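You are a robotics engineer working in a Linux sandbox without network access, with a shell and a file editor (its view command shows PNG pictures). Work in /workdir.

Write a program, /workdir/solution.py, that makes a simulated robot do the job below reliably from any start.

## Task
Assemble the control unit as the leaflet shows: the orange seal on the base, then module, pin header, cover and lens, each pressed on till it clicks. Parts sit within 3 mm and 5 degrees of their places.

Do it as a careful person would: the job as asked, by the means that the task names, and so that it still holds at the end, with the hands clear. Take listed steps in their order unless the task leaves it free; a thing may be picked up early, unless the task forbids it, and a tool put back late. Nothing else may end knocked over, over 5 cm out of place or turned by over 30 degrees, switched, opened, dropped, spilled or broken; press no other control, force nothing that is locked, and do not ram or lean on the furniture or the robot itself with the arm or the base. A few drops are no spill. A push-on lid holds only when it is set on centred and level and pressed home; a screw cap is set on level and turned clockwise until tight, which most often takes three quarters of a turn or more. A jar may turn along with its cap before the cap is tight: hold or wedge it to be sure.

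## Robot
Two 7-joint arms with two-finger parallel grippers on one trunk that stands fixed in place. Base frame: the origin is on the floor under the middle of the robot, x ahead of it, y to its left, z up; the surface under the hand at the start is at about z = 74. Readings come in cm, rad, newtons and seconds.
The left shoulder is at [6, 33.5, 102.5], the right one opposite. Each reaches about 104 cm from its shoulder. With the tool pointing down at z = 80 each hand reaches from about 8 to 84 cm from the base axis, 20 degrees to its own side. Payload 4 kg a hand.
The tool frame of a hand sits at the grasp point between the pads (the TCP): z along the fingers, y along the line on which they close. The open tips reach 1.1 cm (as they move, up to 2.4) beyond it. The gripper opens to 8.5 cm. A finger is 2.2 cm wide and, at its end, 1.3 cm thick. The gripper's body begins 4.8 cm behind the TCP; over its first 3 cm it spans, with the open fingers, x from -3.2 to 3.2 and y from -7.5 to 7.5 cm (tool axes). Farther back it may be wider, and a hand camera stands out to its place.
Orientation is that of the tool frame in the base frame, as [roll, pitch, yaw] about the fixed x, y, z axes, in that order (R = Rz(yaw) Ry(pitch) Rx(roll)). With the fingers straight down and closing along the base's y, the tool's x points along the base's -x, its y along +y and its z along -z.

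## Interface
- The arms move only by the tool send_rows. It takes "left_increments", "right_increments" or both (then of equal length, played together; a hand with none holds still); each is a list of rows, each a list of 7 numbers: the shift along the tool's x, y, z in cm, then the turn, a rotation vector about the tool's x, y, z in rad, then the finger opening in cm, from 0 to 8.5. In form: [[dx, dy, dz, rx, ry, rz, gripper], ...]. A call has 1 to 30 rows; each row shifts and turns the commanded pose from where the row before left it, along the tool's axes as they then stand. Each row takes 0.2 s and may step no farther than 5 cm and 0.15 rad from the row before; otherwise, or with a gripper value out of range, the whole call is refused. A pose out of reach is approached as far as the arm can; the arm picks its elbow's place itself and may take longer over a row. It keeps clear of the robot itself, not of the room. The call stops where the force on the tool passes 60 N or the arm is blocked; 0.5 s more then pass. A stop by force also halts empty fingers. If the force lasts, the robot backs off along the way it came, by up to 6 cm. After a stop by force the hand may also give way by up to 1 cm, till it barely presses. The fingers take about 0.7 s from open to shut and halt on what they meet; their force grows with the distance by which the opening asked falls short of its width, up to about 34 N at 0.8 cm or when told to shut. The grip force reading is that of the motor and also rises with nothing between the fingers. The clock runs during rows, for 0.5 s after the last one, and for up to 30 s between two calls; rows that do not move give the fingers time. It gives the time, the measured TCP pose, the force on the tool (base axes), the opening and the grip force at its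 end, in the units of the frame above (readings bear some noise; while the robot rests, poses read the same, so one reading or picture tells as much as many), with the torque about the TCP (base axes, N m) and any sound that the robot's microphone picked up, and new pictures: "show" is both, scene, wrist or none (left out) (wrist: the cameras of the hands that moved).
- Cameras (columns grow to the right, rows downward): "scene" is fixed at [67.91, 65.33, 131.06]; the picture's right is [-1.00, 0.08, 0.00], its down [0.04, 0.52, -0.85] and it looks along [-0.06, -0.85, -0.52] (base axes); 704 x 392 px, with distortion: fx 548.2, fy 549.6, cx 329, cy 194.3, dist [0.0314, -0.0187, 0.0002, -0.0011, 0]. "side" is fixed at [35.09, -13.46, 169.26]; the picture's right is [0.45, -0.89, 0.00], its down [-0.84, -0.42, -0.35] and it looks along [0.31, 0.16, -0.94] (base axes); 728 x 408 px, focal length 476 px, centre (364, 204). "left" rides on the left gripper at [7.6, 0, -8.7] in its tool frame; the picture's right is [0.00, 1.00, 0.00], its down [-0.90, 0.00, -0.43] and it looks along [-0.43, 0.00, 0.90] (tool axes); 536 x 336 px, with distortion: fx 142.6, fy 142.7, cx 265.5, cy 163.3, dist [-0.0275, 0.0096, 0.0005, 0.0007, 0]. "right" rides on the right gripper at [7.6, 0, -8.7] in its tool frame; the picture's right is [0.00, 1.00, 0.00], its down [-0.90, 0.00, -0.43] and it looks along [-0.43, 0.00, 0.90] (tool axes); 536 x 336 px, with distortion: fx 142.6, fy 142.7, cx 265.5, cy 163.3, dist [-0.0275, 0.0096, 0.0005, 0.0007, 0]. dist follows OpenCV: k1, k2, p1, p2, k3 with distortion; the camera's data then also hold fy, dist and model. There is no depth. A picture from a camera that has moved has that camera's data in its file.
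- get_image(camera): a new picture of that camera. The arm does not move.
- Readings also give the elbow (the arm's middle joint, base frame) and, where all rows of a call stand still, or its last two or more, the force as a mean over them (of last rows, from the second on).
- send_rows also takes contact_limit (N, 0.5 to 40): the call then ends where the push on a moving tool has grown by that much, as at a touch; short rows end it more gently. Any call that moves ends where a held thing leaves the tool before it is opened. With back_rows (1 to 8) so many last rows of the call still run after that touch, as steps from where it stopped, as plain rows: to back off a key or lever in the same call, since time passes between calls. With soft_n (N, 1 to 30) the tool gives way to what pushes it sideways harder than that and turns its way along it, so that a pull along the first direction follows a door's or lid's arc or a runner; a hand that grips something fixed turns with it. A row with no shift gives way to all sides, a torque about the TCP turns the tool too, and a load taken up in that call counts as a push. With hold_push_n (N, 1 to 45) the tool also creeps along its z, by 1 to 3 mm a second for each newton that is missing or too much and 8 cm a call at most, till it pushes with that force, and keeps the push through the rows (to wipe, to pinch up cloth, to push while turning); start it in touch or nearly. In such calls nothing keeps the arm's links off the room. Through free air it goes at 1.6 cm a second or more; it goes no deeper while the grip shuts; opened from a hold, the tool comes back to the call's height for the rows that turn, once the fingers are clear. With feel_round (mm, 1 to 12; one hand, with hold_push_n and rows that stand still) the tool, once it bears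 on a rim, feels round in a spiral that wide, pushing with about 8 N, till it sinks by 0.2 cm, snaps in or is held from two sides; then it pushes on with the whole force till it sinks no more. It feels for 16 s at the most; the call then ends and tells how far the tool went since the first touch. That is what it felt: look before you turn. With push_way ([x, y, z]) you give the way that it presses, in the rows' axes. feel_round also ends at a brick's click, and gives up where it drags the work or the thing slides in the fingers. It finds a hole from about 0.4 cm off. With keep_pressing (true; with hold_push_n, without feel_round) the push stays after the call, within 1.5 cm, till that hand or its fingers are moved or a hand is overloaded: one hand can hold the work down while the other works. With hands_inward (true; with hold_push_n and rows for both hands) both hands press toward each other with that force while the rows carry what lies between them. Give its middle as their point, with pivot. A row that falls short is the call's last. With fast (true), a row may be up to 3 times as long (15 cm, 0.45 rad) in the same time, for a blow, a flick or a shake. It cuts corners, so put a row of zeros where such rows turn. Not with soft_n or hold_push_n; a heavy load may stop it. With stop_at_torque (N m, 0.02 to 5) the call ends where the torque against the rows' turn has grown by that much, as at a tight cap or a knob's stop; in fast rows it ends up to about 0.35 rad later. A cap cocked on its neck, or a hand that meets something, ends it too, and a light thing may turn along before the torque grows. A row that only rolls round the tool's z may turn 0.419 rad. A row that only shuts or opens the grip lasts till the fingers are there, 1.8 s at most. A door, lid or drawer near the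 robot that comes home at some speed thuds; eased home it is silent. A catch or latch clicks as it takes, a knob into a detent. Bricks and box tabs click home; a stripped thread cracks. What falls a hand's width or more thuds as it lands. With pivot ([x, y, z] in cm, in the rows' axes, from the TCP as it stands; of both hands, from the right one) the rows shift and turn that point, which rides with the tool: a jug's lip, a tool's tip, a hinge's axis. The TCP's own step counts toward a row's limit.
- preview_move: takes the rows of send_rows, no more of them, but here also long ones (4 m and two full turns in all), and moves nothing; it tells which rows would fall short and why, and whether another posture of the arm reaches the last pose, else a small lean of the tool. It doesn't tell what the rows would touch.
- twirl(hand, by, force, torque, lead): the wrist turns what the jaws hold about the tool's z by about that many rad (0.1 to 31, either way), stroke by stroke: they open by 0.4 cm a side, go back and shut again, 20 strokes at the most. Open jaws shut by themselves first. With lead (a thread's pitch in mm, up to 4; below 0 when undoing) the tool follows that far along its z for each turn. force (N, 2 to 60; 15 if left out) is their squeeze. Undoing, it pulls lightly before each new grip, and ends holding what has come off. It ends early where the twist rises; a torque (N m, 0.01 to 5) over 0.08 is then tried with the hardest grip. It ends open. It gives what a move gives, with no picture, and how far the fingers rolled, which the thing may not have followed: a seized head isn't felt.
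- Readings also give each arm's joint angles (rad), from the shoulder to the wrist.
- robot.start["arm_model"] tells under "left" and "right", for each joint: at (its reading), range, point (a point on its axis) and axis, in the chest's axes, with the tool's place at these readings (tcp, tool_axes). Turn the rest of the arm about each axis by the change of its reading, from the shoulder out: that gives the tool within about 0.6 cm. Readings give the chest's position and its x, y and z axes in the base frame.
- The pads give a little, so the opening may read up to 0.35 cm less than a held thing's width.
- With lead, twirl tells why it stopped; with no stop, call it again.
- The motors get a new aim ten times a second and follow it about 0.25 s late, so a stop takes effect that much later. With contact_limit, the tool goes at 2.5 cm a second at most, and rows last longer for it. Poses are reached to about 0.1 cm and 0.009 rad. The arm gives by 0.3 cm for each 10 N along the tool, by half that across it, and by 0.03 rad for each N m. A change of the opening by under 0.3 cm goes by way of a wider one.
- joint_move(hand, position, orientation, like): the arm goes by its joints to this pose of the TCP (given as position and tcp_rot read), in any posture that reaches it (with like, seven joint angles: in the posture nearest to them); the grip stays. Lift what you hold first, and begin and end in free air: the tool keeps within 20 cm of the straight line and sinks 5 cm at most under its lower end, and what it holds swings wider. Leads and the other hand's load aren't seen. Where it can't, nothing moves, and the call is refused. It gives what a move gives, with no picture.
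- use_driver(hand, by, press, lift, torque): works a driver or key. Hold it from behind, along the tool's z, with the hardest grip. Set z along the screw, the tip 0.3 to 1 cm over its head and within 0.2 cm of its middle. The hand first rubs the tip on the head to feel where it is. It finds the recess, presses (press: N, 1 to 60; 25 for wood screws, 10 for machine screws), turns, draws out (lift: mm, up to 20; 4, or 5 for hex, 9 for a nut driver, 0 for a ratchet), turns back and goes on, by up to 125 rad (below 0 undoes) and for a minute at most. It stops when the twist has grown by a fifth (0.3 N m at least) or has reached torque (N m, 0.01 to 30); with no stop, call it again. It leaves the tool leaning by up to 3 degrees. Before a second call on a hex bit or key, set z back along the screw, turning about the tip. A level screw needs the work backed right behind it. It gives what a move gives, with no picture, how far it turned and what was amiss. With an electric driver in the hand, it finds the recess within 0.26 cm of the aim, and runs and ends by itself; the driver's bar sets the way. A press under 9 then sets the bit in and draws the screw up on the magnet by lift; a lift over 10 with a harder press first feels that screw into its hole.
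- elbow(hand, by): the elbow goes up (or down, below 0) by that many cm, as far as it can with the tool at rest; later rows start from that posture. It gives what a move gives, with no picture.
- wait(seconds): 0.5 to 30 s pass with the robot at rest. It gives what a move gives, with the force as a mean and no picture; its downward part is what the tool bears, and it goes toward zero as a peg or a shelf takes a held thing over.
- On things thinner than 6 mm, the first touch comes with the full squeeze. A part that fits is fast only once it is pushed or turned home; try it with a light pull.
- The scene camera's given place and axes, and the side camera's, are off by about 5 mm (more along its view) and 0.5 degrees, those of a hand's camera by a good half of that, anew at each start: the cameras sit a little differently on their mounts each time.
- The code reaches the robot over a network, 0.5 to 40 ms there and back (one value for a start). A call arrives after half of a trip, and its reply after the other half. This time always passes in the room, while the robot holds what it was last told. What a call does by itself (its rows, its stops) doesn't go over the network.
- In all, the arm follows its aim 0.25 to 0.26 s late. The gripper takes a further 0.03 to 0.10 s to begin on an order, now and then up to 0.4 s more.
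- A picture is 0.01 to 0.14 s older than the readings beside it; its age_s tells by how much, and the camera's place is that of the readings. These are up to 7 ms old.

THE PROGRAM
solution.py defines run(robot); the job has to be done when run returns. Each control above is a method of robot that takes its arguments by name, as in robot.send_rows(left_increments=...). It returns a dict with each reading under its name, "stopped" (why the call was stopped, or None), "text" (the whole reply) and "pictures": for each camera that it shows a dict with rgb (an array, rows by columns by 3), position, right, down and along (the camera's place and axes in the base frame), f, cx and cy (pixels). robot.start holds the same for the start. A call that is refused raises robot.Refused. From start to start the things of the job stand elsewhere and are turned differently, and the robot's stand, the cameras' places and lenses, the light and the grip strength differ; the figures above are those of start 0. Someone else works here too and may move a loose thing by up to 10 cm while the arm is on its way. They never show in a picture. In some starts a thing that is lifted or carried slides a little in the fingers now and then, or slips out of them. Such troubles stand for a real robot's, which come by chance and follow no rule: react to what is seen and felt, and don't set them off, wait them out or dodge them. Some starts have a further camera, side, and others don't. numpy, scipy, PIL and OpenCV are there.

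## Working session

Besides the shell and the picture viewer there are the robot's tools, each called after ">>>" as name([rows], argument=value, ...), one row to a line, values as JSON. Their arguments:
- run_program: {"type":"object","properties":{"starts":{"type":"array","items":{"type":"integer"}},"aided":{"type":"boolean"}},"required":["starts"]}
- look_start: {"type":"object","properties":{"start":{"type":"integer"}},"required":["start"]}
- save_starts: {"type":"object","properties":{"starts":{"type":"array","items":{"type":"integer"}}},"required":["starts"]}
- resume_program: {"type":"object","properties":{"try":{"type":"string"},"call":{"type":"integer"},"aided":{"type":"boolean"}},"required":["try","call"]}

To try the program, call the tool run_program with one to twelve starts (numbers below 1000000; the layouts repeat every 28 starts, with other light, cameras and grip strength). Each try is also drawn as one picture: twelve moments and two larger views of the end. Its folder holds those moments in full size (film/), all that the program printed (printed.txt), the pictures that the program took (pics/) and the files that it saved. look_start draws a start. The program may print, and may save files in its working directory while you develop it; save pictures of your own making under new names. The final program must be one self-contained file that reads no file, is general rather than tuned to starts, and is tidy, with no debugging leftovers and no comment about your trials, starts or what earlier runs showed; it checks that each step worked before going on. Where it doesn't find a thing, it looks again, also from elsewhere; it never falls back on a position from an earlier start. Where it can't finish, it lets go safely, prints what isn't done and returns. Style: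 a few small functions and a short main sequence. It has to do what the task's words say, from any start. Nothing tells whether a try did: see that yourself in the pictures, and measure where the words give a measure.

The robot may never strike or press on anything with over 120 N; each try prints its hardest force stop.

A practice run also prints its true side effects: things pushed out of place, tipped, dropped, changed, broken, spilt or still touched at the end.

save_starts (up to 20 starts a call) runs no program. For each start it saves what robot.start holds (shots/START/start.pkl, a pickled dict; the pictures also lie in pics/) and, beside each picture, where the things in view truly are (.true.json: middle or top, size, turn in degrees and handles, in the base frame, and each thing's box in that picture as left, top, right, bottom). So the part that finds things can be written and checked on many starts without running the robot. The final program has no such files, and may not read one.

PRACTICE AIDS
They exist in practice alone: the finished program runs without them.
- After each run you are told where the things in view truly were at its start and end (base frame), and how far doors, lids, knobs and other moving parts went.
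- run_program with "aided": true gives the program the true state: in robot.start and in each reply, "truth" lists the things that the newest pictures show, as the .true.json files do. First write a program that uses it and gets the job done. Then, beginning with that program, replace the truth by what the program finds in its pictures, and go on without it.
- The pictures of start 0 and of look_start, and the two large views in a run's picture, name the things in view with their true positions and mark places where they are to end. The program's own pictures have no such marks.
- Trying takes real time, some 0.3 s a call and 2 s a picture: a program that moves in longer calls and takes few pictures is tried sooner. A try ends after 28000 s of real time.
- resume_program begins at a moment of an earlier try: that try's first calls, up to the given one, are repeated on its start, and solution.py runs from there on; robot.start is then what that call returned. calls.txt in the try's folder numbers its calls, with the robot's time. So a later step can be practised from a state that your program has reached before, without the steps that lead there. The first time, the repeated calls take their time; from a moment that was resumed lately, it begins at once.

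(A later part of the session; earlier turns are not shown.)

```bash
cd /workdir && cat src/c_vision.py src/d_bench.py
```

```text
# ---------------------------------------------------------------- seeing

SOFT, TRUST, OUTLIER = 0.8, 0.02, 12
MOUNT_DOUBT = np.array([.3, .3, .3, .006, .006, .006])
BENCH_HEIGHT = 74.0         # about; a touch tells more
FINE = 4                    # subpixels per pixel when a part is drawn


def blur(image, sigma):
    return cv2.GaussianBlur(image, (2 * int(2.5 * sigma + .5) + 1,) * 2, sigma)


def classify(rgb):
    """The colour class of each pixel of a balanced picture."""
    red, green, blue = np.moveaxis(blur(rgb, 0.6), -1, 0)
    total = red + green + blue + 1
    warmth, tint = (red - blue) / total, (green - (red + blue) / 2) / total
    return np.select([total < 90, tint > .035, (warmth > -.03) & (tint < -.28 * (warmth + .12) - .005), warmth > .02,
                      (warmth < -.17) & (tint < -.03), total < np.where(warmth < -.1, 190, 240), warmth < -.09],
                     [DARK, GREEN, RED, ORANGE, BLUE, DARK, BENCH], LIGHT)


class View:
    """A pinhole camera with, for each colour, how much each pixel speaks for it (1) or against it (-1)."""

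    def __init__(self, given, lens, hand=None):
        self.given, self.lens, self.hand = given, lens, hand
        self.rgb = self.hidden = self.evidence = None

    @property
    def camera(self):
        return self.given @ self.hand.mount if self.hand else self.given

    def project(self, points):
        local = apply(np.linalg.inv(self.camera), points) @ self.lens.T
        return local[..., :2] / np.maximum(local[..., 2:], 1e-3)

    def sample(self, image, points):
        """The image's values at points in space, NaN where these are out of sight."""
        column, row = np.moveaxis(np.clip(np.rint(self.project(points)), -1, 1e4).astype(int), -1, 0)
        inside = (column >= 0) & (column < image.shape[1]) & (row >= 0) & (row < image.shape[0])
        row, column = row * inside, column * inside
        values = image[row, column].astype(np.float32)
        values[~inside | self.hidden[row, column]] = np.nan
        return values


def behind_gripper(view):
    """The pixels whose rays meet the fingers, the gripper's body or what it holds."""
    camera = np.linalg.inv(view.hand.tool) @ view.camera
    rows, columns = np.indices(view.rgb.shape[:2])
    rays = np.dstack([columns, rows, np.ones_like(rows)]) @ (camera[:3, :3] @ np.linalg.inv(view.lens)).T
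    _, y, z = np.moveaxis(camera[:3, 3] + rays * ((1.2 - camera[0, 3]) / np.minimum(rays[..., :1], -1e-6)), -1, 0)
    return (z < -4.3) | ((z < 1.6) & (np.abs(y) > 2.9)) if view.hand.grip == WIDE else z < 5


def hand_view(hand, picture=None):  # DEV signature
    """A picture from the hand's camera, undistorted and balanced by the bench's colour."""
    if picture is None:  # DEV
        hand.stay()
        picture = seen(hand, hand.robot.get_image(camera=hand.side))["pictures"][hand.side]
    given = pose(picture["position"])
    given[:3, :3] = np.c_[picture["right"], picture["down"], picture["along"]]
    lens = np.array([[picture["f"], 0, picture["cx"]], [0, picture.get("fy", picture["f"]), picture["cy"]], [0, 0, 1]])
    view = View(given, lens, hand)
    view.rgb = np.float32(cv2.undistort(picture["rgb"], lens, np.array(picture.get("dist", np.zeros(5)))))
    view.hidden = behind_gripper(view) | (view.rgb.max(axis=2) == 0)
    middle = np.mgrid[52:78:1., -40:40:1., BENCH_HEIGHT:BENCH_HEIGHT + 1].reshape(3, -1).T
    samples = view.sample(view.rgb, middle)
    if np.isfinite(samples[:, 0]).sum() > 300:
        hand.balance = COLOURS[BENCH] / np.nanmedian(samples, axis=0)
    view.rgb *= hand.balance
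    view.classes = classify(view.rgb)
    view.evidence = np.float32([np.where(view.classes == colour, 1, -1) for colour in range(len(COLOURS))])
    return view


CELL = 0.25
GRID = np.moveaxis(np.mgrid[30:100:CELL, -60:60:CELL, 0:1], 0, -1)[:, :, 0]


def top_view(views, height):
    """The views merged into one from far above, true for things at this height."""
    layers = np.array([view.sample(view.classes, GRID + height * UP) for view in views])
    seen = np.maximum(np.isfinite(layers).sum(axis=0), 1)
    top = View(tool_pose(GRID[0, 0] + (height + 1e4) * UP, np.pi / 2), np.diag([1e4 / CELL, 1e4 / CELL, 1]))
    top.evidence = np.float32([2 * (layers == colour).sum(axis=0) / seen - 1 for colour in range(len(COLOURS))])
    return top


def distance_to(mask):
    return ndimage.distance_transform_edt(~mask) * CELL


def beyond_bench(bare):
    """Where the bench ends or the leaflet stands, from the cells in which bare bench was seen."""
    labels, _ = ndimage.label(distance_to(bare) > 1)
    rim = np.r_[labels[0], labels[-1], labels[:, 0], labels[:, -1]]
    return distance_to(np.isin(labels, rim) & (distance_to(bare) > 3.5)) < 4.5


class Patch:
    """The piece of a view round a part, in which the part's model is drawn and compared."""

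    def __init__(self, view, model, place, margin):
        self.view, self.model = view, model
        pixels = view.project(apply(place, corners(model)))
        size = np.array(view.evidence.shape[:0:-1])
        self.low = np.clip(pixels.min(axis=0) - margin, 0, size - 8).astype(int)
        high = np.clip(pixels.max(axis=0) + margin, self.low + 8, size).astype(int)
        self.box = np.s_[self.low[1]:high[1], self.low[0]:high[0]]
        self.shape = tuple(high - self.low)[::-1]
        self.colours = np.array([face[0] for face in model])
        contours = [contour for face in model for contour in face[3]]
        self.points = np.concatenate(contours)
        self.cuts = np.cumsum([len(contour) for contour in contours])[:-1]
        firsts = np.array([face[3][0][:3] for face in model])
        self.origins, self.normals = firsts[:, 0], np.cross(firsts[:, 1] - firsts[:, 0], firsts[:, 2] - firsts[:, 1])

    def draw(self, place, fine):
        """The numbers of the faces in sight, and how much of each pixel each of them covers."""
        eye = (np.linalg.inv(place) @ self.view.camera)[:3, 3]
        pixels = (self.view.project(apply(place, self.points)) - self.low + .5) * fine - .5
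        outlines = iter(np.split(np.rint(np.clip(pixels, -1e4, 1e4) * 16).astype(np.int32), self.cuts))
        polygons = [[next(outlines) for _ in face[3]] for face in self.model]
        facing = np.flatnonzero(np.sum((eye - self.origins) * self.normals, axis=1) > 0)
        image = np.zeros(np.multiply(self.shape, fine), np.uint8)
        for i in sorted(facing, key=lambda i: min(eye[2] - self.model[i][1], self.model[i][2] - eye[2])):
            cv2.fillPoly(image, polygons[i], int(i + 1), shift=4)
        faces = np.union1d(np.flatnonzero(cv2.calcHist([image], [0], None, [255], [1, 256])), facing[:1])
        masks = (cv2.compare(image, int(i + 1), cv2.CMP_EQ) for i in faces)
        return faces, np.float32([cv2.resize(mask, self.shape[::-1], interpolation=cv2.INTER_AREA) for mask in masks]) / 255

    def agreement(self, place, shifts):
        """How well the picture's colours agree with the model's at each shift, and the best there could be."""
        faces, cover = self.draw(place, 2)
        wanted = {colour: cover[self.colours[faces] == colour].sum(axis=0) for colour in set(self.colours[faces])}
        inside = cover.sum(axis=0)
        wanted[max(wanted, key=lambda colour: wanted[colour].sum())] -= .3 * (cv2.dilate(inside, np.ones((7, 7))) - inside)
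        centre = apply(place, self.points).mean(axis=0)
        moves = np.rint(self.view.project(centre + shifts) - self.view.project(centre[None])).clip(-500, 500).astype(int)
        first, size = moves.min(axis=0), np.ptp(moves, axis=0) + self.shape[::-1]
        crop = np.c_[np.eye(2), -self.low - first]
        total = sum(cv2.matchTemplate(cv2.warpAffine(self.view.evidence[colour], crop, size), template, cv2.TM_CCORR)
                    for colour, template in wanted.items())
        return total[moves[:, 1] - first[1], moves[:, 0] - first[0]], np.abs(list(wanted.values())).sum()

    def background(self, alpha, colour):
        """The picture with the part, and all that has its colour, filled in from around."""
        rgb = self.view.rgb[self.box]
        own = cv2.dilate(np.uint8(self.view.classes[self.box] == colour), np.ones((3, 3)))
        known = np.float32((cv2.dilate(alpha, np.ones((3, 3))) < .1) & (own == 0))[..., None]
        filled = COLOURS[BENCH]
        for sigma in (8, 3, 1.2):
            filled = (blur(rgb * known, sigma) + .02 * filled) / (blur(known, sigma)[..., None] + .02)
        return np.where(known > 0, rgb, filled)

    def flow(self, place, faces, cover):
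        """How each pixel's column and row change with each small shift and turn of the part."""
        camera = np.linalg.inv(place) @ self.view.camera
        eye, lens = camera[:3, 3], self.view.lens @ camera[:3, :3].T
        rows, columns = np.mgrid[self.box]
        rays = np.float32(np.dstack([columns, rows, np.ones_like(rows)]) @ np.linalg.inv(lens).T)
        depth = 1e-4 * np.linalg.norm(eye)
        for i, share in zip(faces, cover):
            extent = (self.model[i][3][0] - eye) @ lens[2]
            plane = (self.origins[i] - eye) @ self.normals[i] / np.minimum(rays @ self.normals[i], -1e-9)
            depth = depth + share * np.clip(plane, extent.min(), extent.max())
        depth = (depth / (cover.sum(axis=0) + 1e-4))[..., None]
        shifts = [(lens[axis] - pixels[..., None] * lens[2]) / depth for axis, pixels in enumerate((columns, rows))]
        return np.float32([np.moveaxis(np.dstack([shift, np.cross(eye + rays * depth, shift)]), -1, 0) for shift in shifts])

    def equations(self, place, sigma):
        """The normal equations for a small step of the part, and the mismatch with and without the part.

        Each face takes the colour that the picture shows there; only detail of about the blur's size counts.
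        """
        def band(image):
            return (blur(image, sigma) - blur(image, 2 + 2 * sigma)).reshape(-1, *image.shape[2:])

        faces, cover = self.draw(place, FINE)
        cover = np.array([blur(face, SOFT) for face in cover])
        rgb, alpha, palette = self.view.rgb[self.box], cover.sum(axis=0), COLOURS[self.colours[faces]]
        background = self.background(alpha, self.colours[faces[cover.sum(axis=(1, 2)).argmax()]])
        soft = blur(background, SOFT)
        design = np.array([band(face) for face in cover])
        solver = np.float32(np.linalg.inv(design @ design.T + TRUST * sigma ** 3 * np.eye(len(faces)))) @ design
        rest = band(rgb - soft * (1 - alpha[..., None]))
        palette = palette + solver @ (rest - design.T @ palette)
        error, layer = rest - design.T @ palette, np.tensordot(cover, palette, (0, 0))
        edges = [np.gradient(layer, axis=axis) - soft * np.gradient(alpha, axis=axis)[..., None] for axis in (1, 0)]
        across, down = self.flow(place, faces, cover)[..., None]
        slopes = np.array([band(change) for change in -across * edges[0] - down * edges[1]])
        slopes -= design.T @ (solver @ slopes)
        size, bare = (np.sum(values ** 2, axis=1) / OUTLIER ** 2 for values in (error, band(rgb - soft)))
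        weighted = (slopes / (1 + size)[:, None]).reshape(6, -1) / 30 ** 2
        return weighted @ slopes.reshape(6, -1).T, weighted @ error.ravel(), [np.log1p(size).sum(), np.log1p(bare).sum()]


def adjoint(matrix):
    """Carries a small step (shift, turn) from the axes of a pose into those of its parent."""
    rotation = matrix[:3, :3]
    return np.block([[rotation, np.cross(matrix[:3, 3], rotation.T).T], [np.zeros((3, 3)), rotation]])


@dataclass
class Belief:
    """Where a model is expected, and the doubt about that as shifts and turns in some frame."""
    model: list
    place: np.ndarray
    doubt: tuple
    frame: np.ndarray = None

    def __post_init__(self):
        if self.frame is None:
            self.frame = pose(middle_of(self.model, self.place))


def refine(belief, views, place, blurs, calibrate=False):
    """Move a model till it matches the views. Gives its place, and each view's mismatch with and without it.

    With calibrate, the mount of the camera that took the views is corrected as well.
    """
    hand, frame, inverse = views[0].hand, belief.frame, np.linalg.inv
    prior = np.diag(1 / np.square(np.r_[belief.doubt, MOUNT_DOUBT * (1 if calibrate else 1e-4)]))
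    patches = [Patch(view, belief.model, place, 12) for view in views]
    for sigma in blurs:
        strayed = between(frame, place @ inverse(belief.place) @ frame) + between(np.eye(4), hand.mount if calibrate else np.eye(4))
        matrix, vector, mismatch = prior, -prior @ np.concatenate(strayed), []
        for patch in patches:
            square, pull, cost = patch.equations(place, sigma)
            chain = np.c_[adjoint(inverse(place) @ frame), -adjoint(inverse(place) @ patch.view.camera)]
            matrix, vector, mismatch = matrix + chain.T @ square @ chain, vector + chain.T @ pull, mismatch + [cost]
        step = np.linalg.solve(matrix, vector)
        place = frame @ pose(step[:3], step[3:6]) @ inverse(frame) @ place
        if calibrate:
            hand.mount = hand.mount @ pose(step[6:9], step[9:])
    return place, np.array(mismatch)


def best_fit(beliefs, views, calibrate=False):
    """Of several beliefs, the one that explains most. Gives its place and the share explained in each view."""
    fits = [(*refine(belief, views, belief.place, (3, 2, 2, 1.3)), belief) for belief in beliefs]
    place, _, belief = max(fits, key=lambda fit: np.diff(fit[1]).sum())
    if calibrate:
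        place, _ = refine(belief, views, belief.place, (4, 4, 3, 3, 2, 1.3), calibrate)
    place, mismatch = refine(belief, views, place, (1, 1, 1), calibrate)
    return place, 1 - mismatch[:, 0] / np.maximum(mismatch[:, 1], 1)


def search(model, views, places, shifts):
    """Each place at the shift where the colours agree best, as (share that agrees, place), best first."""
    found = []
    for place in places:
        scores, area = map(sum, zip(*(Patch(view, model, place, 4).agreement(place, shifts) for view in views)))
        found.append((scores.max(), scores.max() / max(area, 1), pose(shifts[scores.argmax()]) @ place))
    return [entry[1:] for entry in sorted(found, key=lambda entry: -entry[0])]


def middle_of(model, place):
    points = corners(model)
    return apply(place, (points.min(axis=0) + points.max(axis=0))[None] / 2)[0]


def resting(model, point, turn, headings=np.radians(np.arange(0, 360, 15))):
    """Poses of a model that lies on a point after a turn, one for each heading."""
    lying = pose(turn=turn)
    foot = np.r_[middle_of(model, lying)[:2], apply(lying, corners(model))[:, 2].min()]
    return [pose(point, heading * UP) @ pose(-foot) @ lying for heading in headings]


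# ---------------------------------------------------------------- finding things

CLEAR = 5.5                 # height above the bench at which hands and parts travel
ENOUGH = .3                 # share of a picture's detail that a model must explain
SURVEY = ((57, 18, -2.9), (66, 10, 0), (62, 9, 1.4))    # x, y and heading of the left hand; the right one mirrors them


class Bench:
    """The hands, and what they have found out about the bench and the things on it."""

    def __init__(self, robot):
        self.hands = [Hand(robot, side) for side in ("left", "right")]
        self.height = BENCH_HEIGHT
        self.overview = []                              # the views of the last survey
        self.room = np.zeros(GRID.shape[:2])            # from each cell to the next thing or edge
        self.beyond = np.zeros(GRID.shape[:2])          # how far each cell lies beyond the usable bench
        self.points = {}                                # where each thing was last seen or let go
        self.base, self.base_views = None, []
        self.fitted = []

    @property
    def clicks(self):
        return sum(hand.clicks for hand in self.hands)

    def nearest(self, point):
        return self.hands[int(point[1] < 0)]

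    def overhang(self, points):
        """How far each point reaches into the space of the leaflet, which leans back from its foot."""
        cells = np.clip((points[..., :2] - GRID[0, 0, :2]) / CELL, 0, np.array(self.beyond.shape) - 1).astype(int)
        depth = self.beyond[cells[..., 0], cells[..., 1]] * (points[..., 0] > 65)
        return excess(depth, .45 * excess(points[..., 2], self.height))

    def unit(self, *more):
        """The model of the base with the parts that are on it."""
        parts = [*self.fitted, *more]
        hidden = "module" if any(part.name == "cover" for part in parts) else None
        return BASE + [face for part in parts if part.name != hidden for face in shifted(part.model, part.seat)]


def travel(bench, hand, goal):
    """Go to a pose, or as near as keeps the hand and its load above all things and clear of the leaflet."""
    outline = hand_outline(hand.opening, hand.opening)
    if hand.task:
        outline = np.r_[outline, apply(np.linalg.inv(hand.task.hold), corners(hand.task.part.model))]

    def clearing(tools):
        points = apply(tools, outline)
        lift = excess(bench.height + CLEAR, points[..., 2].min())
        return pose((-bench.overhang(points + lift * UP).max(), 0, lift))

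    goal = clearing(goal) @ goal
    for _ in range(3):
        start = raised(hand.tool, clearing(hand.tool)[2, 3])
        detour = clearing(hand.path(start, goal))
        waypoints = [start, detour @ start, detour @ goal, goal] if np.abs(detour[:3, 3]).max() > .3 else [start, goal]
        if hand.move(*waypoints, step=2.5 if hand.task else 4.5):
            return
    if np.linalg.norm(hand.tool[:3, 3] - goal[:3, 3]) > 3:
        raise Setback(f"the {hand.side} hand does not get to {goal[:3, 3].round()}")


def call_up(bench, hand):
    """Park the other hand."""
    for other in bench.hands:
        if other is not hand and np.linalg.norm(between(other.tool, other.home)[0]) > 3:
            travel(bench, other, other.home)


def look(bench, hand, tool):
    call_up(bench, hand)
    travel(bench, hand, tool)
    return hand_view(hand)


def survey(bench):
    """Look the whole bench over with both hands."""
    bench.overview = [look(bench, hand, tool_pose((x, y * hand.sign, bench.height + 20), heading * hand.sign))
                      for hand in bench.hands for x, y, heading in SURVEY]
    bare = top_view(bench.overview, bench.height).evidence[BENCH] > 0
    bench.room, bench.beyond = distance_to(~bare), distance_to(~beyond_bench(bare))


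def free_spots(bench, radius):
    """Points on the bench with that much room round them, nearest to the middle of both arms' reach first."""
    points = GRID[bench.room > min(radius, bench.room.max() - .5)] + bench.height * UP
    for taken in bench.points.values():
        distance = np.linalg.norm(points - taken, axis=1)
        points = points[distance >= min(radius + 4, distance.max())]
    return points[np.argsort(np.linalg.norm(points[:, :2] - (58, 0), axis=1))]


def feel_height(bench):
    """Touch the bench with closed fingers where it is bare."""
    for _ in range(3):
        point = free_spots(bench, 6)[0]
        hand = bench.nearest(point)
        touch = hand.facing(point, 2, fingertip(0) * UP)
        view = look(bench, hand, touch)
        if np.nanmean(view.sample(view.classes == BENCH, GRID[:17, :17] - GRID[8, 8] + point)) > .97:
            break
        survey(bench)
    hand.set_grip(0)
    if hand.move(raised(touch, 1.2), step=1, contact_limit=TOUCH):
        hand.move(raised(touch, -1.2), step=.1, contact_limit=TOUCH)
    height = apply(hand.tool, fingertip(0) * UP[None])[0, 2]
    log('felt', hand.side, point, '%.3f' % height, hand.force, np.degrees(lean_of(hand.tool)))  # DEV
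    if abs(height - bench.height) < 1:
        bench.height = height
    travel(bench, hand, hand.tool)
    hand.set_grip(WIDE)


def spot(bench, model, views, wrong):
    """The point at which views from afar seem to show a model, other than the wrong ones."""
    level = bench.height + .65 * corners(model)[:, 2].max()
    points = GRID[(bench.beyond < 2) & (GRID[..., 0] > 38) & (np.abs(GRID[..., 1]) < 50)]
    for point in wrong:
        points = points[np.linalg.norm(points[:, :2] - point[:2], axis=1) > 2.5]
    places = resting(model, GRID[100, 200] + bench.height * UP, (0, 0, 0))
    _, place = search(model, [top_view(views, level)], places, points - GRID[100, 200])[0]
    return middle_of(model, place)


def lay(bench, part, place):
    """A fitted place made to rest on the bench, where it nearly does."""
    middle = pose(middle_of(part.model, place))
    for turn in part.turns:
        up = (place @ np.linalg.inv(pose(turn=turn)))[:3, 2]
        lean = np.cross(up, UP)
        if np.linalg.norm(lean) < .04 and up[2] > 0:
            place = middle @ pose(turn=lean) @ np.linalg.inv(middle) @ place
    gap = apply(place, corners(part.model))[:, 2].min() - bench.height
    return raised(place, -gap) if gap < .2 else place


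def measure(bench, part, models, views, point, calibrate):
    """The place of a part that close views show near a point, and the share of each view that it explains."""
    flat = part is HOUSING
    shifts = np.mgrid[-3:3.01:.15, -3:3.01:.15, 0:.1 if flat else 3.6:.5].reshape(3, -1).T
    beliefs = []
    for model, turn in itertools.product(models, part.turns):
        usual = turn == part.turns[0]
        headings = np.radians(np.arange(0, 360 / (part.symmetry if usual else 1), 15))
        found = search(model, views, resting(model, np.r_[point[:2], bench.height], turn, headings), shifts)
        places = [place for _, place in found[:3 if usual else 1]]
        if len(headings) > 12:
            middle = pose(middle_of(model, places[0]))
            places.append(middle @ pose(turn=np.pi * UP) @ np.linalg.inv(middle) @ places[0])
        tilt = part.tilt if usual else .1
        beliefs += [Belief(model, place, (2, 2, .005 if flat else 1, tilt, tilt, .3)) for place in places]
    return best_fit(beliefs, views, calibrate)


def locate(bench, part, models, hand=None, calibrate=False):
    """Find a thing and measure its place from close by. Gives the place and the views."""
    holding, wrong = hand and hand.task, []
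    point = bench.points.get(part.name)
    if point is None:
        point = spot(bench, models[0], bench.overview, wrong)
    for attempt in range(3 if holding else 8):
        viewer = hand or bench.nearest(point)
        if holding:
            rolls, offset = [viewer.roll(viewer.task.goal @ viewer.task.hold)], np.array([7, 0, 9])
        else:
            rolls, offset = np.array([-1.3, .55, 2.4]) + .2 * (attempt % 3), 6.5 * UP
        rolls = rolls[::1 if viewer.roll(viewer.tool) < .5 else -1]
        views = [look(bench, viewer, viewer.facing(point, roll, offset)) for roll in rolls]
        if calibrate:
            viewer.mount = np.eye(4)
        place, shares = measure(bench, part, models, views, point, calibrate)
        report(bench, 'locate', part, place, shares, views)  # DEV
        if (shares.min() - .15 if calibrate else np.median(shares)) > ENOUGH:
            bench.points[part.name] = middle_of(part.model, place)
            return lay(bench, part, place), views
        if attempt % 3 == 1 and not holding:
            survey(bench)
        elif attempt:
            wrong = wrong[-1:] + [point]
        point = spot(bench, models[0], views if attempt == 0 or holding else bench.overview, wrong)
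    raise Setback(f"the {part.name} is not to be seen")


def locate_unit(bench, hand=None, maybe=None, calibrate=False):
    """Measure the base's place; one more part may be on it by now."""
    models = [bench.unit()] + ([bench.unit(maybe)] if maybe else [])
    bench.base, views = locate(bench, HOUSING, models, hand, calibrate)
    bench.base_views = views if len(views) > 1 else bench.base_views
```

```bash
cd /workdir && cat src/e_plan.py src/f_main.py dev/devlib.py
```

```text
# ---------------------------------------------------------------- choosing a grasp

LEANS = np.radians([0, 6, -6, 12, -12, 18, -18, 25, -25, 33, -33, 42, -42, 52, -52, 62, -62, 70, -70])
TALLEST = np.array([0, 3.1, 1.35, 2, 3.1, 4.7, 3])     # what each colour can reach above the bench
PLAY = 1.3                  # how much wider than the part the fingers come down
DETOUR = 2.5                # the cost of setting a part down on the way


@dataclass
class Plan:
    part: Part
    hand: Hand
    grip: Grip
    hold: np.ndarray        # the tool in the part's frame
    pick: np.ndarray        # the same as it takes hold
    goal: np.ndarray        # where the part is to go
    direct: bool            # onto the unit, or else to a better place on the bench


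def holds(grip):
    """Tool poses in the part's frame that leave room at the seat, and a cost for each."""
    face = np.stack(np.meshgrid(np.linspace(-.5, .5, 45) * grip.length, 0, np.linspace(*grip.heights, 12)), -1).reshape(-1, 3)
    reach = max(grip.length / 2 - 1.2, .6)
    found = []
    for lean, along, lift in itertools.product(LEANS, np.linspace(-reach, reach, 7), (0, .3, .7)):
        floors = grip.floors or ((1.1, grip.heights[0] + .06),)
        tip = max(height + min(1.1 * abs(np.sin(lean)), (half + along * np.sign(lean)) * abs(np.tan(lean)) if half < 1 else 9)
                  for half, height in floors)
        pad = tool_pose((along, 0, tip + lift), 0, (0, lean, 0))
        x, _, z = apply(np.linalg.inv(pad), face).T
        touching = face[(np.abs(x) < 1.05) & (z < 0) & (z > -3.7)]
        if len(touching):
            tool = pose(turn=grip.heading * UP) @ pose((0, grip.aside, 0)) @ pad @ pose((0, 0, -fingertip(grip.width)))
            offset = abs(touching[:, 0].mean()) + .2 * abs(along) + grip.aside
            found += [(tool @ pose(turn=flip * UP), len(touching), offset, abs(lean)) for flip in (0, np.pi)]
    tools, area, offset, lean = map(np.array, zip(*found))
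    cost = 4 * (1 - area / area.max()) ** 2 + .25 * offset + lean * (.7 + .5 * lean)
    return tools[cost < 4], cost[cost < 4]


def unit_height(bench, points):
    """How high the unit stands at each point, NaN beside it."""
    local = apply(np.linalg.inv(bench.base), points)[..., :2]
    heights = np.full(local.shape[:-1], np.nan)
    over = (np.abs(local) < corners(BASE).max(axis=0)[:2]).all(axis=-1)
    near, tops = local[over], 0
    for _, _, top, (contour, *_) in bench.unit():
        if np.ptp(contour[:, 2]) == 0:
            tops = np.maximum(tops, top * ((near >= contour.min(axis=0)[:2]) & (near <= contour.max(axis=0)[:2])).all(axis=-1))
    heights[over] = tops
    return heights


def hindrance(bench, points, views):
    """How deep each set of points lies in things; views show where low places are free."""
    height = points[..., 2] - bench.height
    low = height < CLEAR - .7
    ceiling = np.full(low.sum(), CLEAR - .7)
    for view in views:
        ceiling = np.fmin(ceiling, view.sample(TALLEST[view.classes], points[low]))
    unit = unit_height(bench, points[low])
    depth = 20 * excess(-height, 0) + 2 * bench.overhang(points)
    depth[low] += np.minimum(excess(np.where(np.isnan(unit), ceiling, unit), height[low]), .5)
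    return depth.sum(axis=-1)


def pose_costs(bench, hand, grip, tools, views):
    """The cost of having the hand at these poses, and of rising from them."""
    cost = np.maximum(hand.strain(tools), hand.strain(raised(tools, CLEAR)))
    possible = np.isfinite(cost)
    cost[possible] += hindrance(bench, apply(tools[possible], hand_outline(grip.width, grip.width + PLAY)), views)
    return cost


def plans(bench, part, place, views, goals, direct, failed):
    """(cost, plan) for the best ways to bring a part to one of the goals, which are (pose, cost)."""
    found = []
    sways = np.array([pose(turn=(angle, 0, 0)) for angle in (0, .09, -.09, .18, -.18)])
    for hand, grip in itertools.product(bench.hands, part.grips):
        if direct and not grip.floors:
            continue
        tools, cost = holds(grip)
        picks = (part.alike(np.eye(4))[:, None, None] @ tools @ sways[:, None]).reshape(-1, *tools.shape)
        taking = pose_costs(bench, hand, grip, place @ picks, views)
        taking += np.tile(np.abs(sways[:, 1, 2]) * (6 + 20 * (np.ptp(grip.heights) < .8)), part.symmetry)[:, None]
        for tool in failed:
            taking += .7 * (np.abs(place @ picks - tool).max(axis=(-1, -2)) < .5)
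        giving = np.array([pose_costs(bench, hand, grip, goal @ tools, bench.base_views if direct else bench.overview) + extra
                           for goal, extra in goals])
        total = cost + taking.min(axis=0) + giving.min(axis=0)
        found += [(total[i], Plan(part, hand, grip, tools[i], picks[taking[:, i].argmin(), i], goals[giving[:, i].argmin()][0], direct))
                  for i in np.argsort(total)[:8] if np.isfinite(total[i])]
    return found


def rests(bench, part):
    """Poses on the free bench for a part, with a cost that is least when it is turned as on the unit."""
    point = free_spots(bench, np.abs(corners(part.model)[:, :2]).max() + 2.5)[0]
    turns = np.arange(-6, 6) * np.pi / 6
    poses = resting(part.model, point, part.turns[0], np.arctan2(bench.base[1, 0], bench.base[0, 0]) + turns)
    return list(zip(poses, DETOUR + .2 * np.abs(turns)))


def choose(bench, part, place, views, failed, relayed):
    """The best plan that the arm can follow."""
    seats = [(seat, 0) for seat in part.alike(bench.base @ pose(part.seat))]
    options = plans(bench, part, place, views, seats, True, failed)
    if min((cost for cost, _ in options), default=np.inf) > DETOUR + 1 + 5 * relayed:
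        survey(bench)
        options += plans(bench, part, place, views, rests(bench, part), False, failed)
    for cost, plan in sorted(options, key=lambda option: option[0]):
        pick, put = place @ plan.pick, plan.goal @ plan.hold
        call_up(bench, plan.hand)
        if plan.hand.reaches(raised(pick, CLEAR), pick, raised(pick, CLEAR), raised(put, CLEAR), put):
            report_plan(cost, plan, place)  # DEV
            return plan
    raise Setback(f"no hand can take the {part.name} as it lies")


# ---------------------------------------------------------------- assembling

BACK = pose((0, 0, -2.5))   # the last stretch of the way to a part runs along the fingers
FIRM = 9                    # newtons that press a part home
ATTEMPTS = 8                # for each part


def take(bench, plan, place):
    """Look at a part once more from just above it, and close the fingers on it."""
    hand, part = plan.hand, plan.part
    view = look(bench, hand, place @ plan.pick @ BACK)
    place, shares = best_fit([Belief(part.model, place, (.2, .2, .01, .005, .005, .05))], [view])
    report(bench, 'hover', part, place, shares, [view])  # DEV
    if shares[0] < .7 * ENOUGH:
        raise Setback(f"the {part.name} is no longer where it was")
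    grasp = place @ plan.pick
    hand.set_grip(plan.grip.width + PLAY)
    for goal, step in ((grasp @ BACK, .6), (grasp @ pose((0, 0, -.6)), .3), (grasp, .15)):
        hand.move(goal, step=step, contact_limit=TOUCH)
        if np.linalg.norm(between(hand.tool, goal)[0]) > .4:
            raise Setback(f"something is in the way to the {part.name}")
        hand.settle(goal)
    hand.set_grip(plan.grip.width - 1)
    log('  took %.2f' % hand.opening, between(grasp, hand.tool)[0], hand.force)  # DEV
    if abs(hand.opening - plan.grip.width + .1) > .4:
        raise Setback(f"the fingers missed the {part.name}")
    hand.task = plan
    hand.move(raised(hand.tool, 1.5), step=.5)


def inspect(bench, hand):
    """Measure how the part sits in the fingers."""
    plan, view = hand.task, hand_view(hand)
    pads = hand.tool @ pose((0, 0, fingertip(plan.grip.width) - .3))
    expected = hand.tool @ np.linalg.inv(plan.hold)
    beliefs = [Belief(plan.part.model, pads @ pose(turn=(0, angle, 0)) @ np.linalg.inv(pads) @ expected,
                      (.5, .05, .15, .03, .15, .03), pads) for angle in (0,)]
    place, shares = best_fit(beliefs, [view])
    report(bench, 'in hand', plan.part, place, shares, [view], expected)  # DEV
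    if shares[0] > .5 * ENOUGH:
        plan.hold = np.linalg.inv(place) @ hand.tool


def push(hand, goal, height, force):
    """Go down from a height above a pose till the push is that firm. Gives the height that is left."""
    hand.stay(2)
    idle = hand.force[2]
    for level in np.arange(height - .4, -.9, -.4):
        missing = force - (hand.force[2] - idle)
        if missing < 2 or not hand.move(raised(goal, level), step=.1, contact_limit=min(missing, force)):
            break
    log('  pushed', between(goal, hand.tool)[0], '%.1f' % (hand.force[2] - idle), hand.clicks, hand.reply['stopped'])  # DEV
    return hand.tool[2, 3] - goal[2, 3]


def insert(bench, hand):
    """Press the part in the hand onto its seat."""
    plan, clicks = hand.task, hand.clicks
    part, hover = plan.part, plan.part.entry + .6
    for attempt in range(4):
        locate_unit(bench, hand)
        inspect(bench, hand)
        plan.goal = min(part.alike(bench.base @ pose(part.seat)), key=lambda seat: np.linalg.norm(between(seat, plan.goal)[1]))
        travel(bench, hand, plan.goal @ plan.hold)
        hand.move(raised(plan.goal @ plan.hold, hover + .3), step=.6, contact_limit=TOUCH)
        inspect(bench, hand)
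        hand.move(raised(plan.goal @ plan.hold, hover), step=.6, contact_limit=TOUCH)
        hand.settle(raised(plan.goal @ plan.hold, hover))
        left = push(hand, plan.goal @ plan.hold, hover, FIRM)
        if hand.clicks > clicks or (not part.clicks and abs(left) < .25):
            return
        hand.move(raised(hand.tool, hover), step=.5)
    raise Setback(f"the {part.name} does not go home")


def set_down(bench, hand):
    """Stand the part in the hand on the bench."""
    plan = hand.task
    travel(bench, hand, plan.goal @ plan.hold)
    inspect(bench, hand)
    if hand.move(raised(plan.goal @ plan.hold, .8), step=.6, contact_limit=TOUCH):
        push(hand, plan.goal @ plan.hold, .8, 3)


def let_go(bench, hand):
    """Open the fingers a little, draw them out and rise."""
    if hand.task:
        bench.points[hand.task.part.name] = middle_of(hand.task.part.model, hand.tool @ np.linalg.inv(hand.task.hold))
    hand.task = None
    if hand.grip < WIDE:
        if hand.grip < hand.opening - .3:
            hand.set_grip(hand.opening + PLAY)
        hand.move(hand.tool @ BACK, step=.6)
        travel(bench, hand, hand.tool)
        hand.set_grip(WIDE)


def put_away(bench, hand):
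    """Free a hand after a setback, setting down what it still holds."""
    if hand.holding:
        plan = hand.task
        plan.goal, _ = min(rests(bench, plan.part), key=lambda rest: rest[1] + pose_costs(
            bench, hand, plan.grip, (rest[0] @ plan.hold)[None], bench.overview)[0])
        with suppress(Setback):
            set_down(bench, hand)
    let_go(bench, hand)


def sits(bench, part):
    """Whether the part is seen at its seat."""
    locate_unit(bench, maybe=part)
    seat = bench.base @ pose(part.seat)
    place, shares = best_fit([Belief(part.model, seat, (.3, .3, .3, part.tilt / 3, part.tilt / 3, .1))], bench.base_views)
    shift, turn = between(seat, place)
    report(bench, 'sits', part, place, shares, bench.base_views, seat)  # DEV
    return np.median(shares) > .7 * ENOUGH and np.linalg.norm(shift) < .25 and np.linalg.norm(turn) < .07


def press(bench, part):
    """Press on a part that stands on its seat, with closed fingers."""
    top = apply(bench.base @ pose(part.seat), corners(part.model)[:, 2].max() * UP[None])[0]
    hand = bench.nearest(top)
    tool = hand.facing(top, 1.5, fingertip(0) * UP)
    call_up(bench, hand)
    travel(bench, hand, raised(tool, 1))
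    hand.set_grip(0)
    hand.move(raised(tool, 1), step=.6, contact_limit=TOUCH)
    push(hand, tool, 1, FIRM + 4)
    hand.move(raised(tool, 2), step=.6)
    hand.set_grip(WIDE)


def install(bench, part):
    """Bring a part onto the unit; True once it is heard and seen to be home."""
    clicks, failed, relayed = bench.clicks, [], False
    for _ in range(ATTEMPTS):
        try:
            place, views = locate(bench, part, [part.model])
            plan = choose(bench, part, place, views, failed, relayed)
            failed.append(place @ plan.pick)
            relayed = not plan.direct
            take(bench, plan, place)
            (insert if plan.direct else set_down)(bench, plan.hand)
            let_go(bench, plan.hand)
        except Setback as setback:
            print(f"Trying again: {setback}.")
            log('SETBACK', setback)  # DEV
            for hand in bench.hands:
                put_away(bench, hand)
        if sits(bench, part):
            if part.clicks and bench.clicks == clicks:
                press(bench, part)
            return True
    return False


def run(robot):
    bench = Bench(robot)
    start(bench, robot)  # DEV
    try:
        for hand in bench.hands:
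            hand.move(hand.home)
        survey(bench)
        feel_height(bench)
        for hand in bench.hands:
            locate_unit(bench, hand, calibrate=True)
        for part in PARTS:
            if not install(bench, part):
                break
            bench.fitted.append(part)
    except Setback as setback:
        print(f"Stopping: {setback}.")
    for hand in bench.hands:
        with suppress(Setback):
            put_away(bench, hand)
            travel(bench, hand, hand.home)
    missing = [part.name for part in PARTS[len(bench.fitted):]]
    print(f"Not fitted: {', '.join(missing)}." if missing else "The control unit is assembled.")

# ---- dev only
import pickle, time
np.set_printoptions(precision=2, suppress=True, linewidth=170)
_LOG = open('log.txt', 'w'); _T0 = time.time(); _TRUTH = {}; _PICS = []; _REC = []; _B = []
NAMES = {'base':'housing base','seal':'frame seal','module':'driver module','header':'pin header','cover':'housing cover','lens':'signal lens'}
HALF = {'base':.74,'seal':.2,'module':.9,'header':1.77,'cover':1.48,'lens':.85}
def log(*a): print(*a, file=_LOG, flush=True)
def things(r):
    t = r.get('truth')
    if isinstance(t, dict): t = t.get('things', t)
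    return {x['name']: x for x in t} if t else {}
def start(bench, robot):
    _B.append(bench); _TRUTH.update(things(robot.start))
def note(hand):
    r = hand.reply
    extra = [l for l in r['text'].split('\n') if not l.startswith(('left_', 'right_', 'chest', 'time_s')) and 'joints allow' not in l and l.strip()]
    extra = [l.split('; the commanded')[0].replace('the force on the tool changed by as much as was asked', 'touch') for l in extra]
    if extra: log('    >', hand.side, '%.0fs' % r['time_s'], hand.tool[:3, 3], ' | '.join(extra)[:230])
def seen(hand, reply):
    for n, t in things(reply).items():
        o = _TRUTH.get(n)
        if o and np.linalg.norm(np.subtract(o['centre'], t['centre'])) > .6 and not (hand.task and NAMES[hand.task.part.name] == n):
            log('    moved', n, o['centre'], '->', t['centre'], t['yaw'], t['tilt'])
    _TRUTH.update(things(reply))
    p = dict(reply['pictures'][hand.side]); p['rgb'] = cv2.imencode('.png', p['rgb'])[1]
    _PICS.append(dict(side=hand.side, tool=hand.tool.copy(), pic=p, truth=dict(_TRUTH), opening=hand.opening, grip=hand.grip, q=hand.reply[hand.side + '_joint angles']))
    return reply
def report(bench, tag, part, place, shares, views, expected=None):
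    mid = middle_of(part.model, place); yaw = np.degrees(np.arctan2(place[1, 0], place[0, 0])); tilt = np.degrees(np.arccos(np.clip(place[2, 2], -1, 1)))
    s = '%-7s %-6s %s #%d at %s yaw %.0f tilt %.1f share %s' % (tag, part.name, views[0].hand.side[0], len(_PICS) - 1, mid, yaw, tilt, shares)
    t = _TRUTH.get(NAMES[part.name])
    if t:
        per = 360 / part.symmetry
        s += ' | err %s yaw %.0f true tilt %d' % (apply(place, HALF[part.name] * UP[None])[0] - t['centre'], (yaw - t['yaw'] + per / 2) % per - per / 2, t['tilt'])
    if expected is not None:
        d = between(expected, place); s += ' | vs expected %s %s' % (d[0], np.degrees(d[1]).round(1))
    log(s)
    _REC.append(dict(tag=tag, part=part.name, place=place, shares=shares, last=len(_PICS) - 1, n=len(views), mount=views[0].hand.mount.copy(), expected=expected, fitted=len(bench.fitted), height=bench.height))
def report_plan(cost, plan, place):
    k, g = place @ plan.pick, plan.goal @ plan.hold
    log('PLAN %s cost %.2f %s width %.1f hold %s lean %.0f/%.0f roll %.1f/%.1f direct %s  [%.0fs real]' % (plan.part.name, cost, plan.hand.side, plan.grip.width, plan.hold[:3, 3], np.degrees(np.linalg.norm(lean_of(k))), np.degrees(np.linalg.norm(lean_of(g))), plan.hand.roll(k), plan.hand.roll(g), plan.direct, time.time() - _T0))
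def finish(bench):
    log('END real %.0fs cpu %.0fs sim %.0fs pictures %d' % (time.time() - _T0, time.process_time(), max(h.reply['time_s'] for h in bench.hands), len(_PICS)))
    pickle.dump((_PICS, _REC), open('rec.pkl', 'wb'))
import ctypes, glob as _glob
try: ctypes.CDLL(_glob.glob(np.__path__[0] + '.libs/libscipy_openblas*')[0]).scipy_openblas_set_num_threads64_(1)
except Exception as e: log('blas', e)
cv2.setNumThreads(1)
def wrapped(f):
    def run(robot):
        try: f(robot)
        except Exception:
            import traceback; log(traceback.format_exc()); print('DEV CRASH')
        finally:
            if _B: finish(_B[0])
    return run
run = wrapped(run)
```

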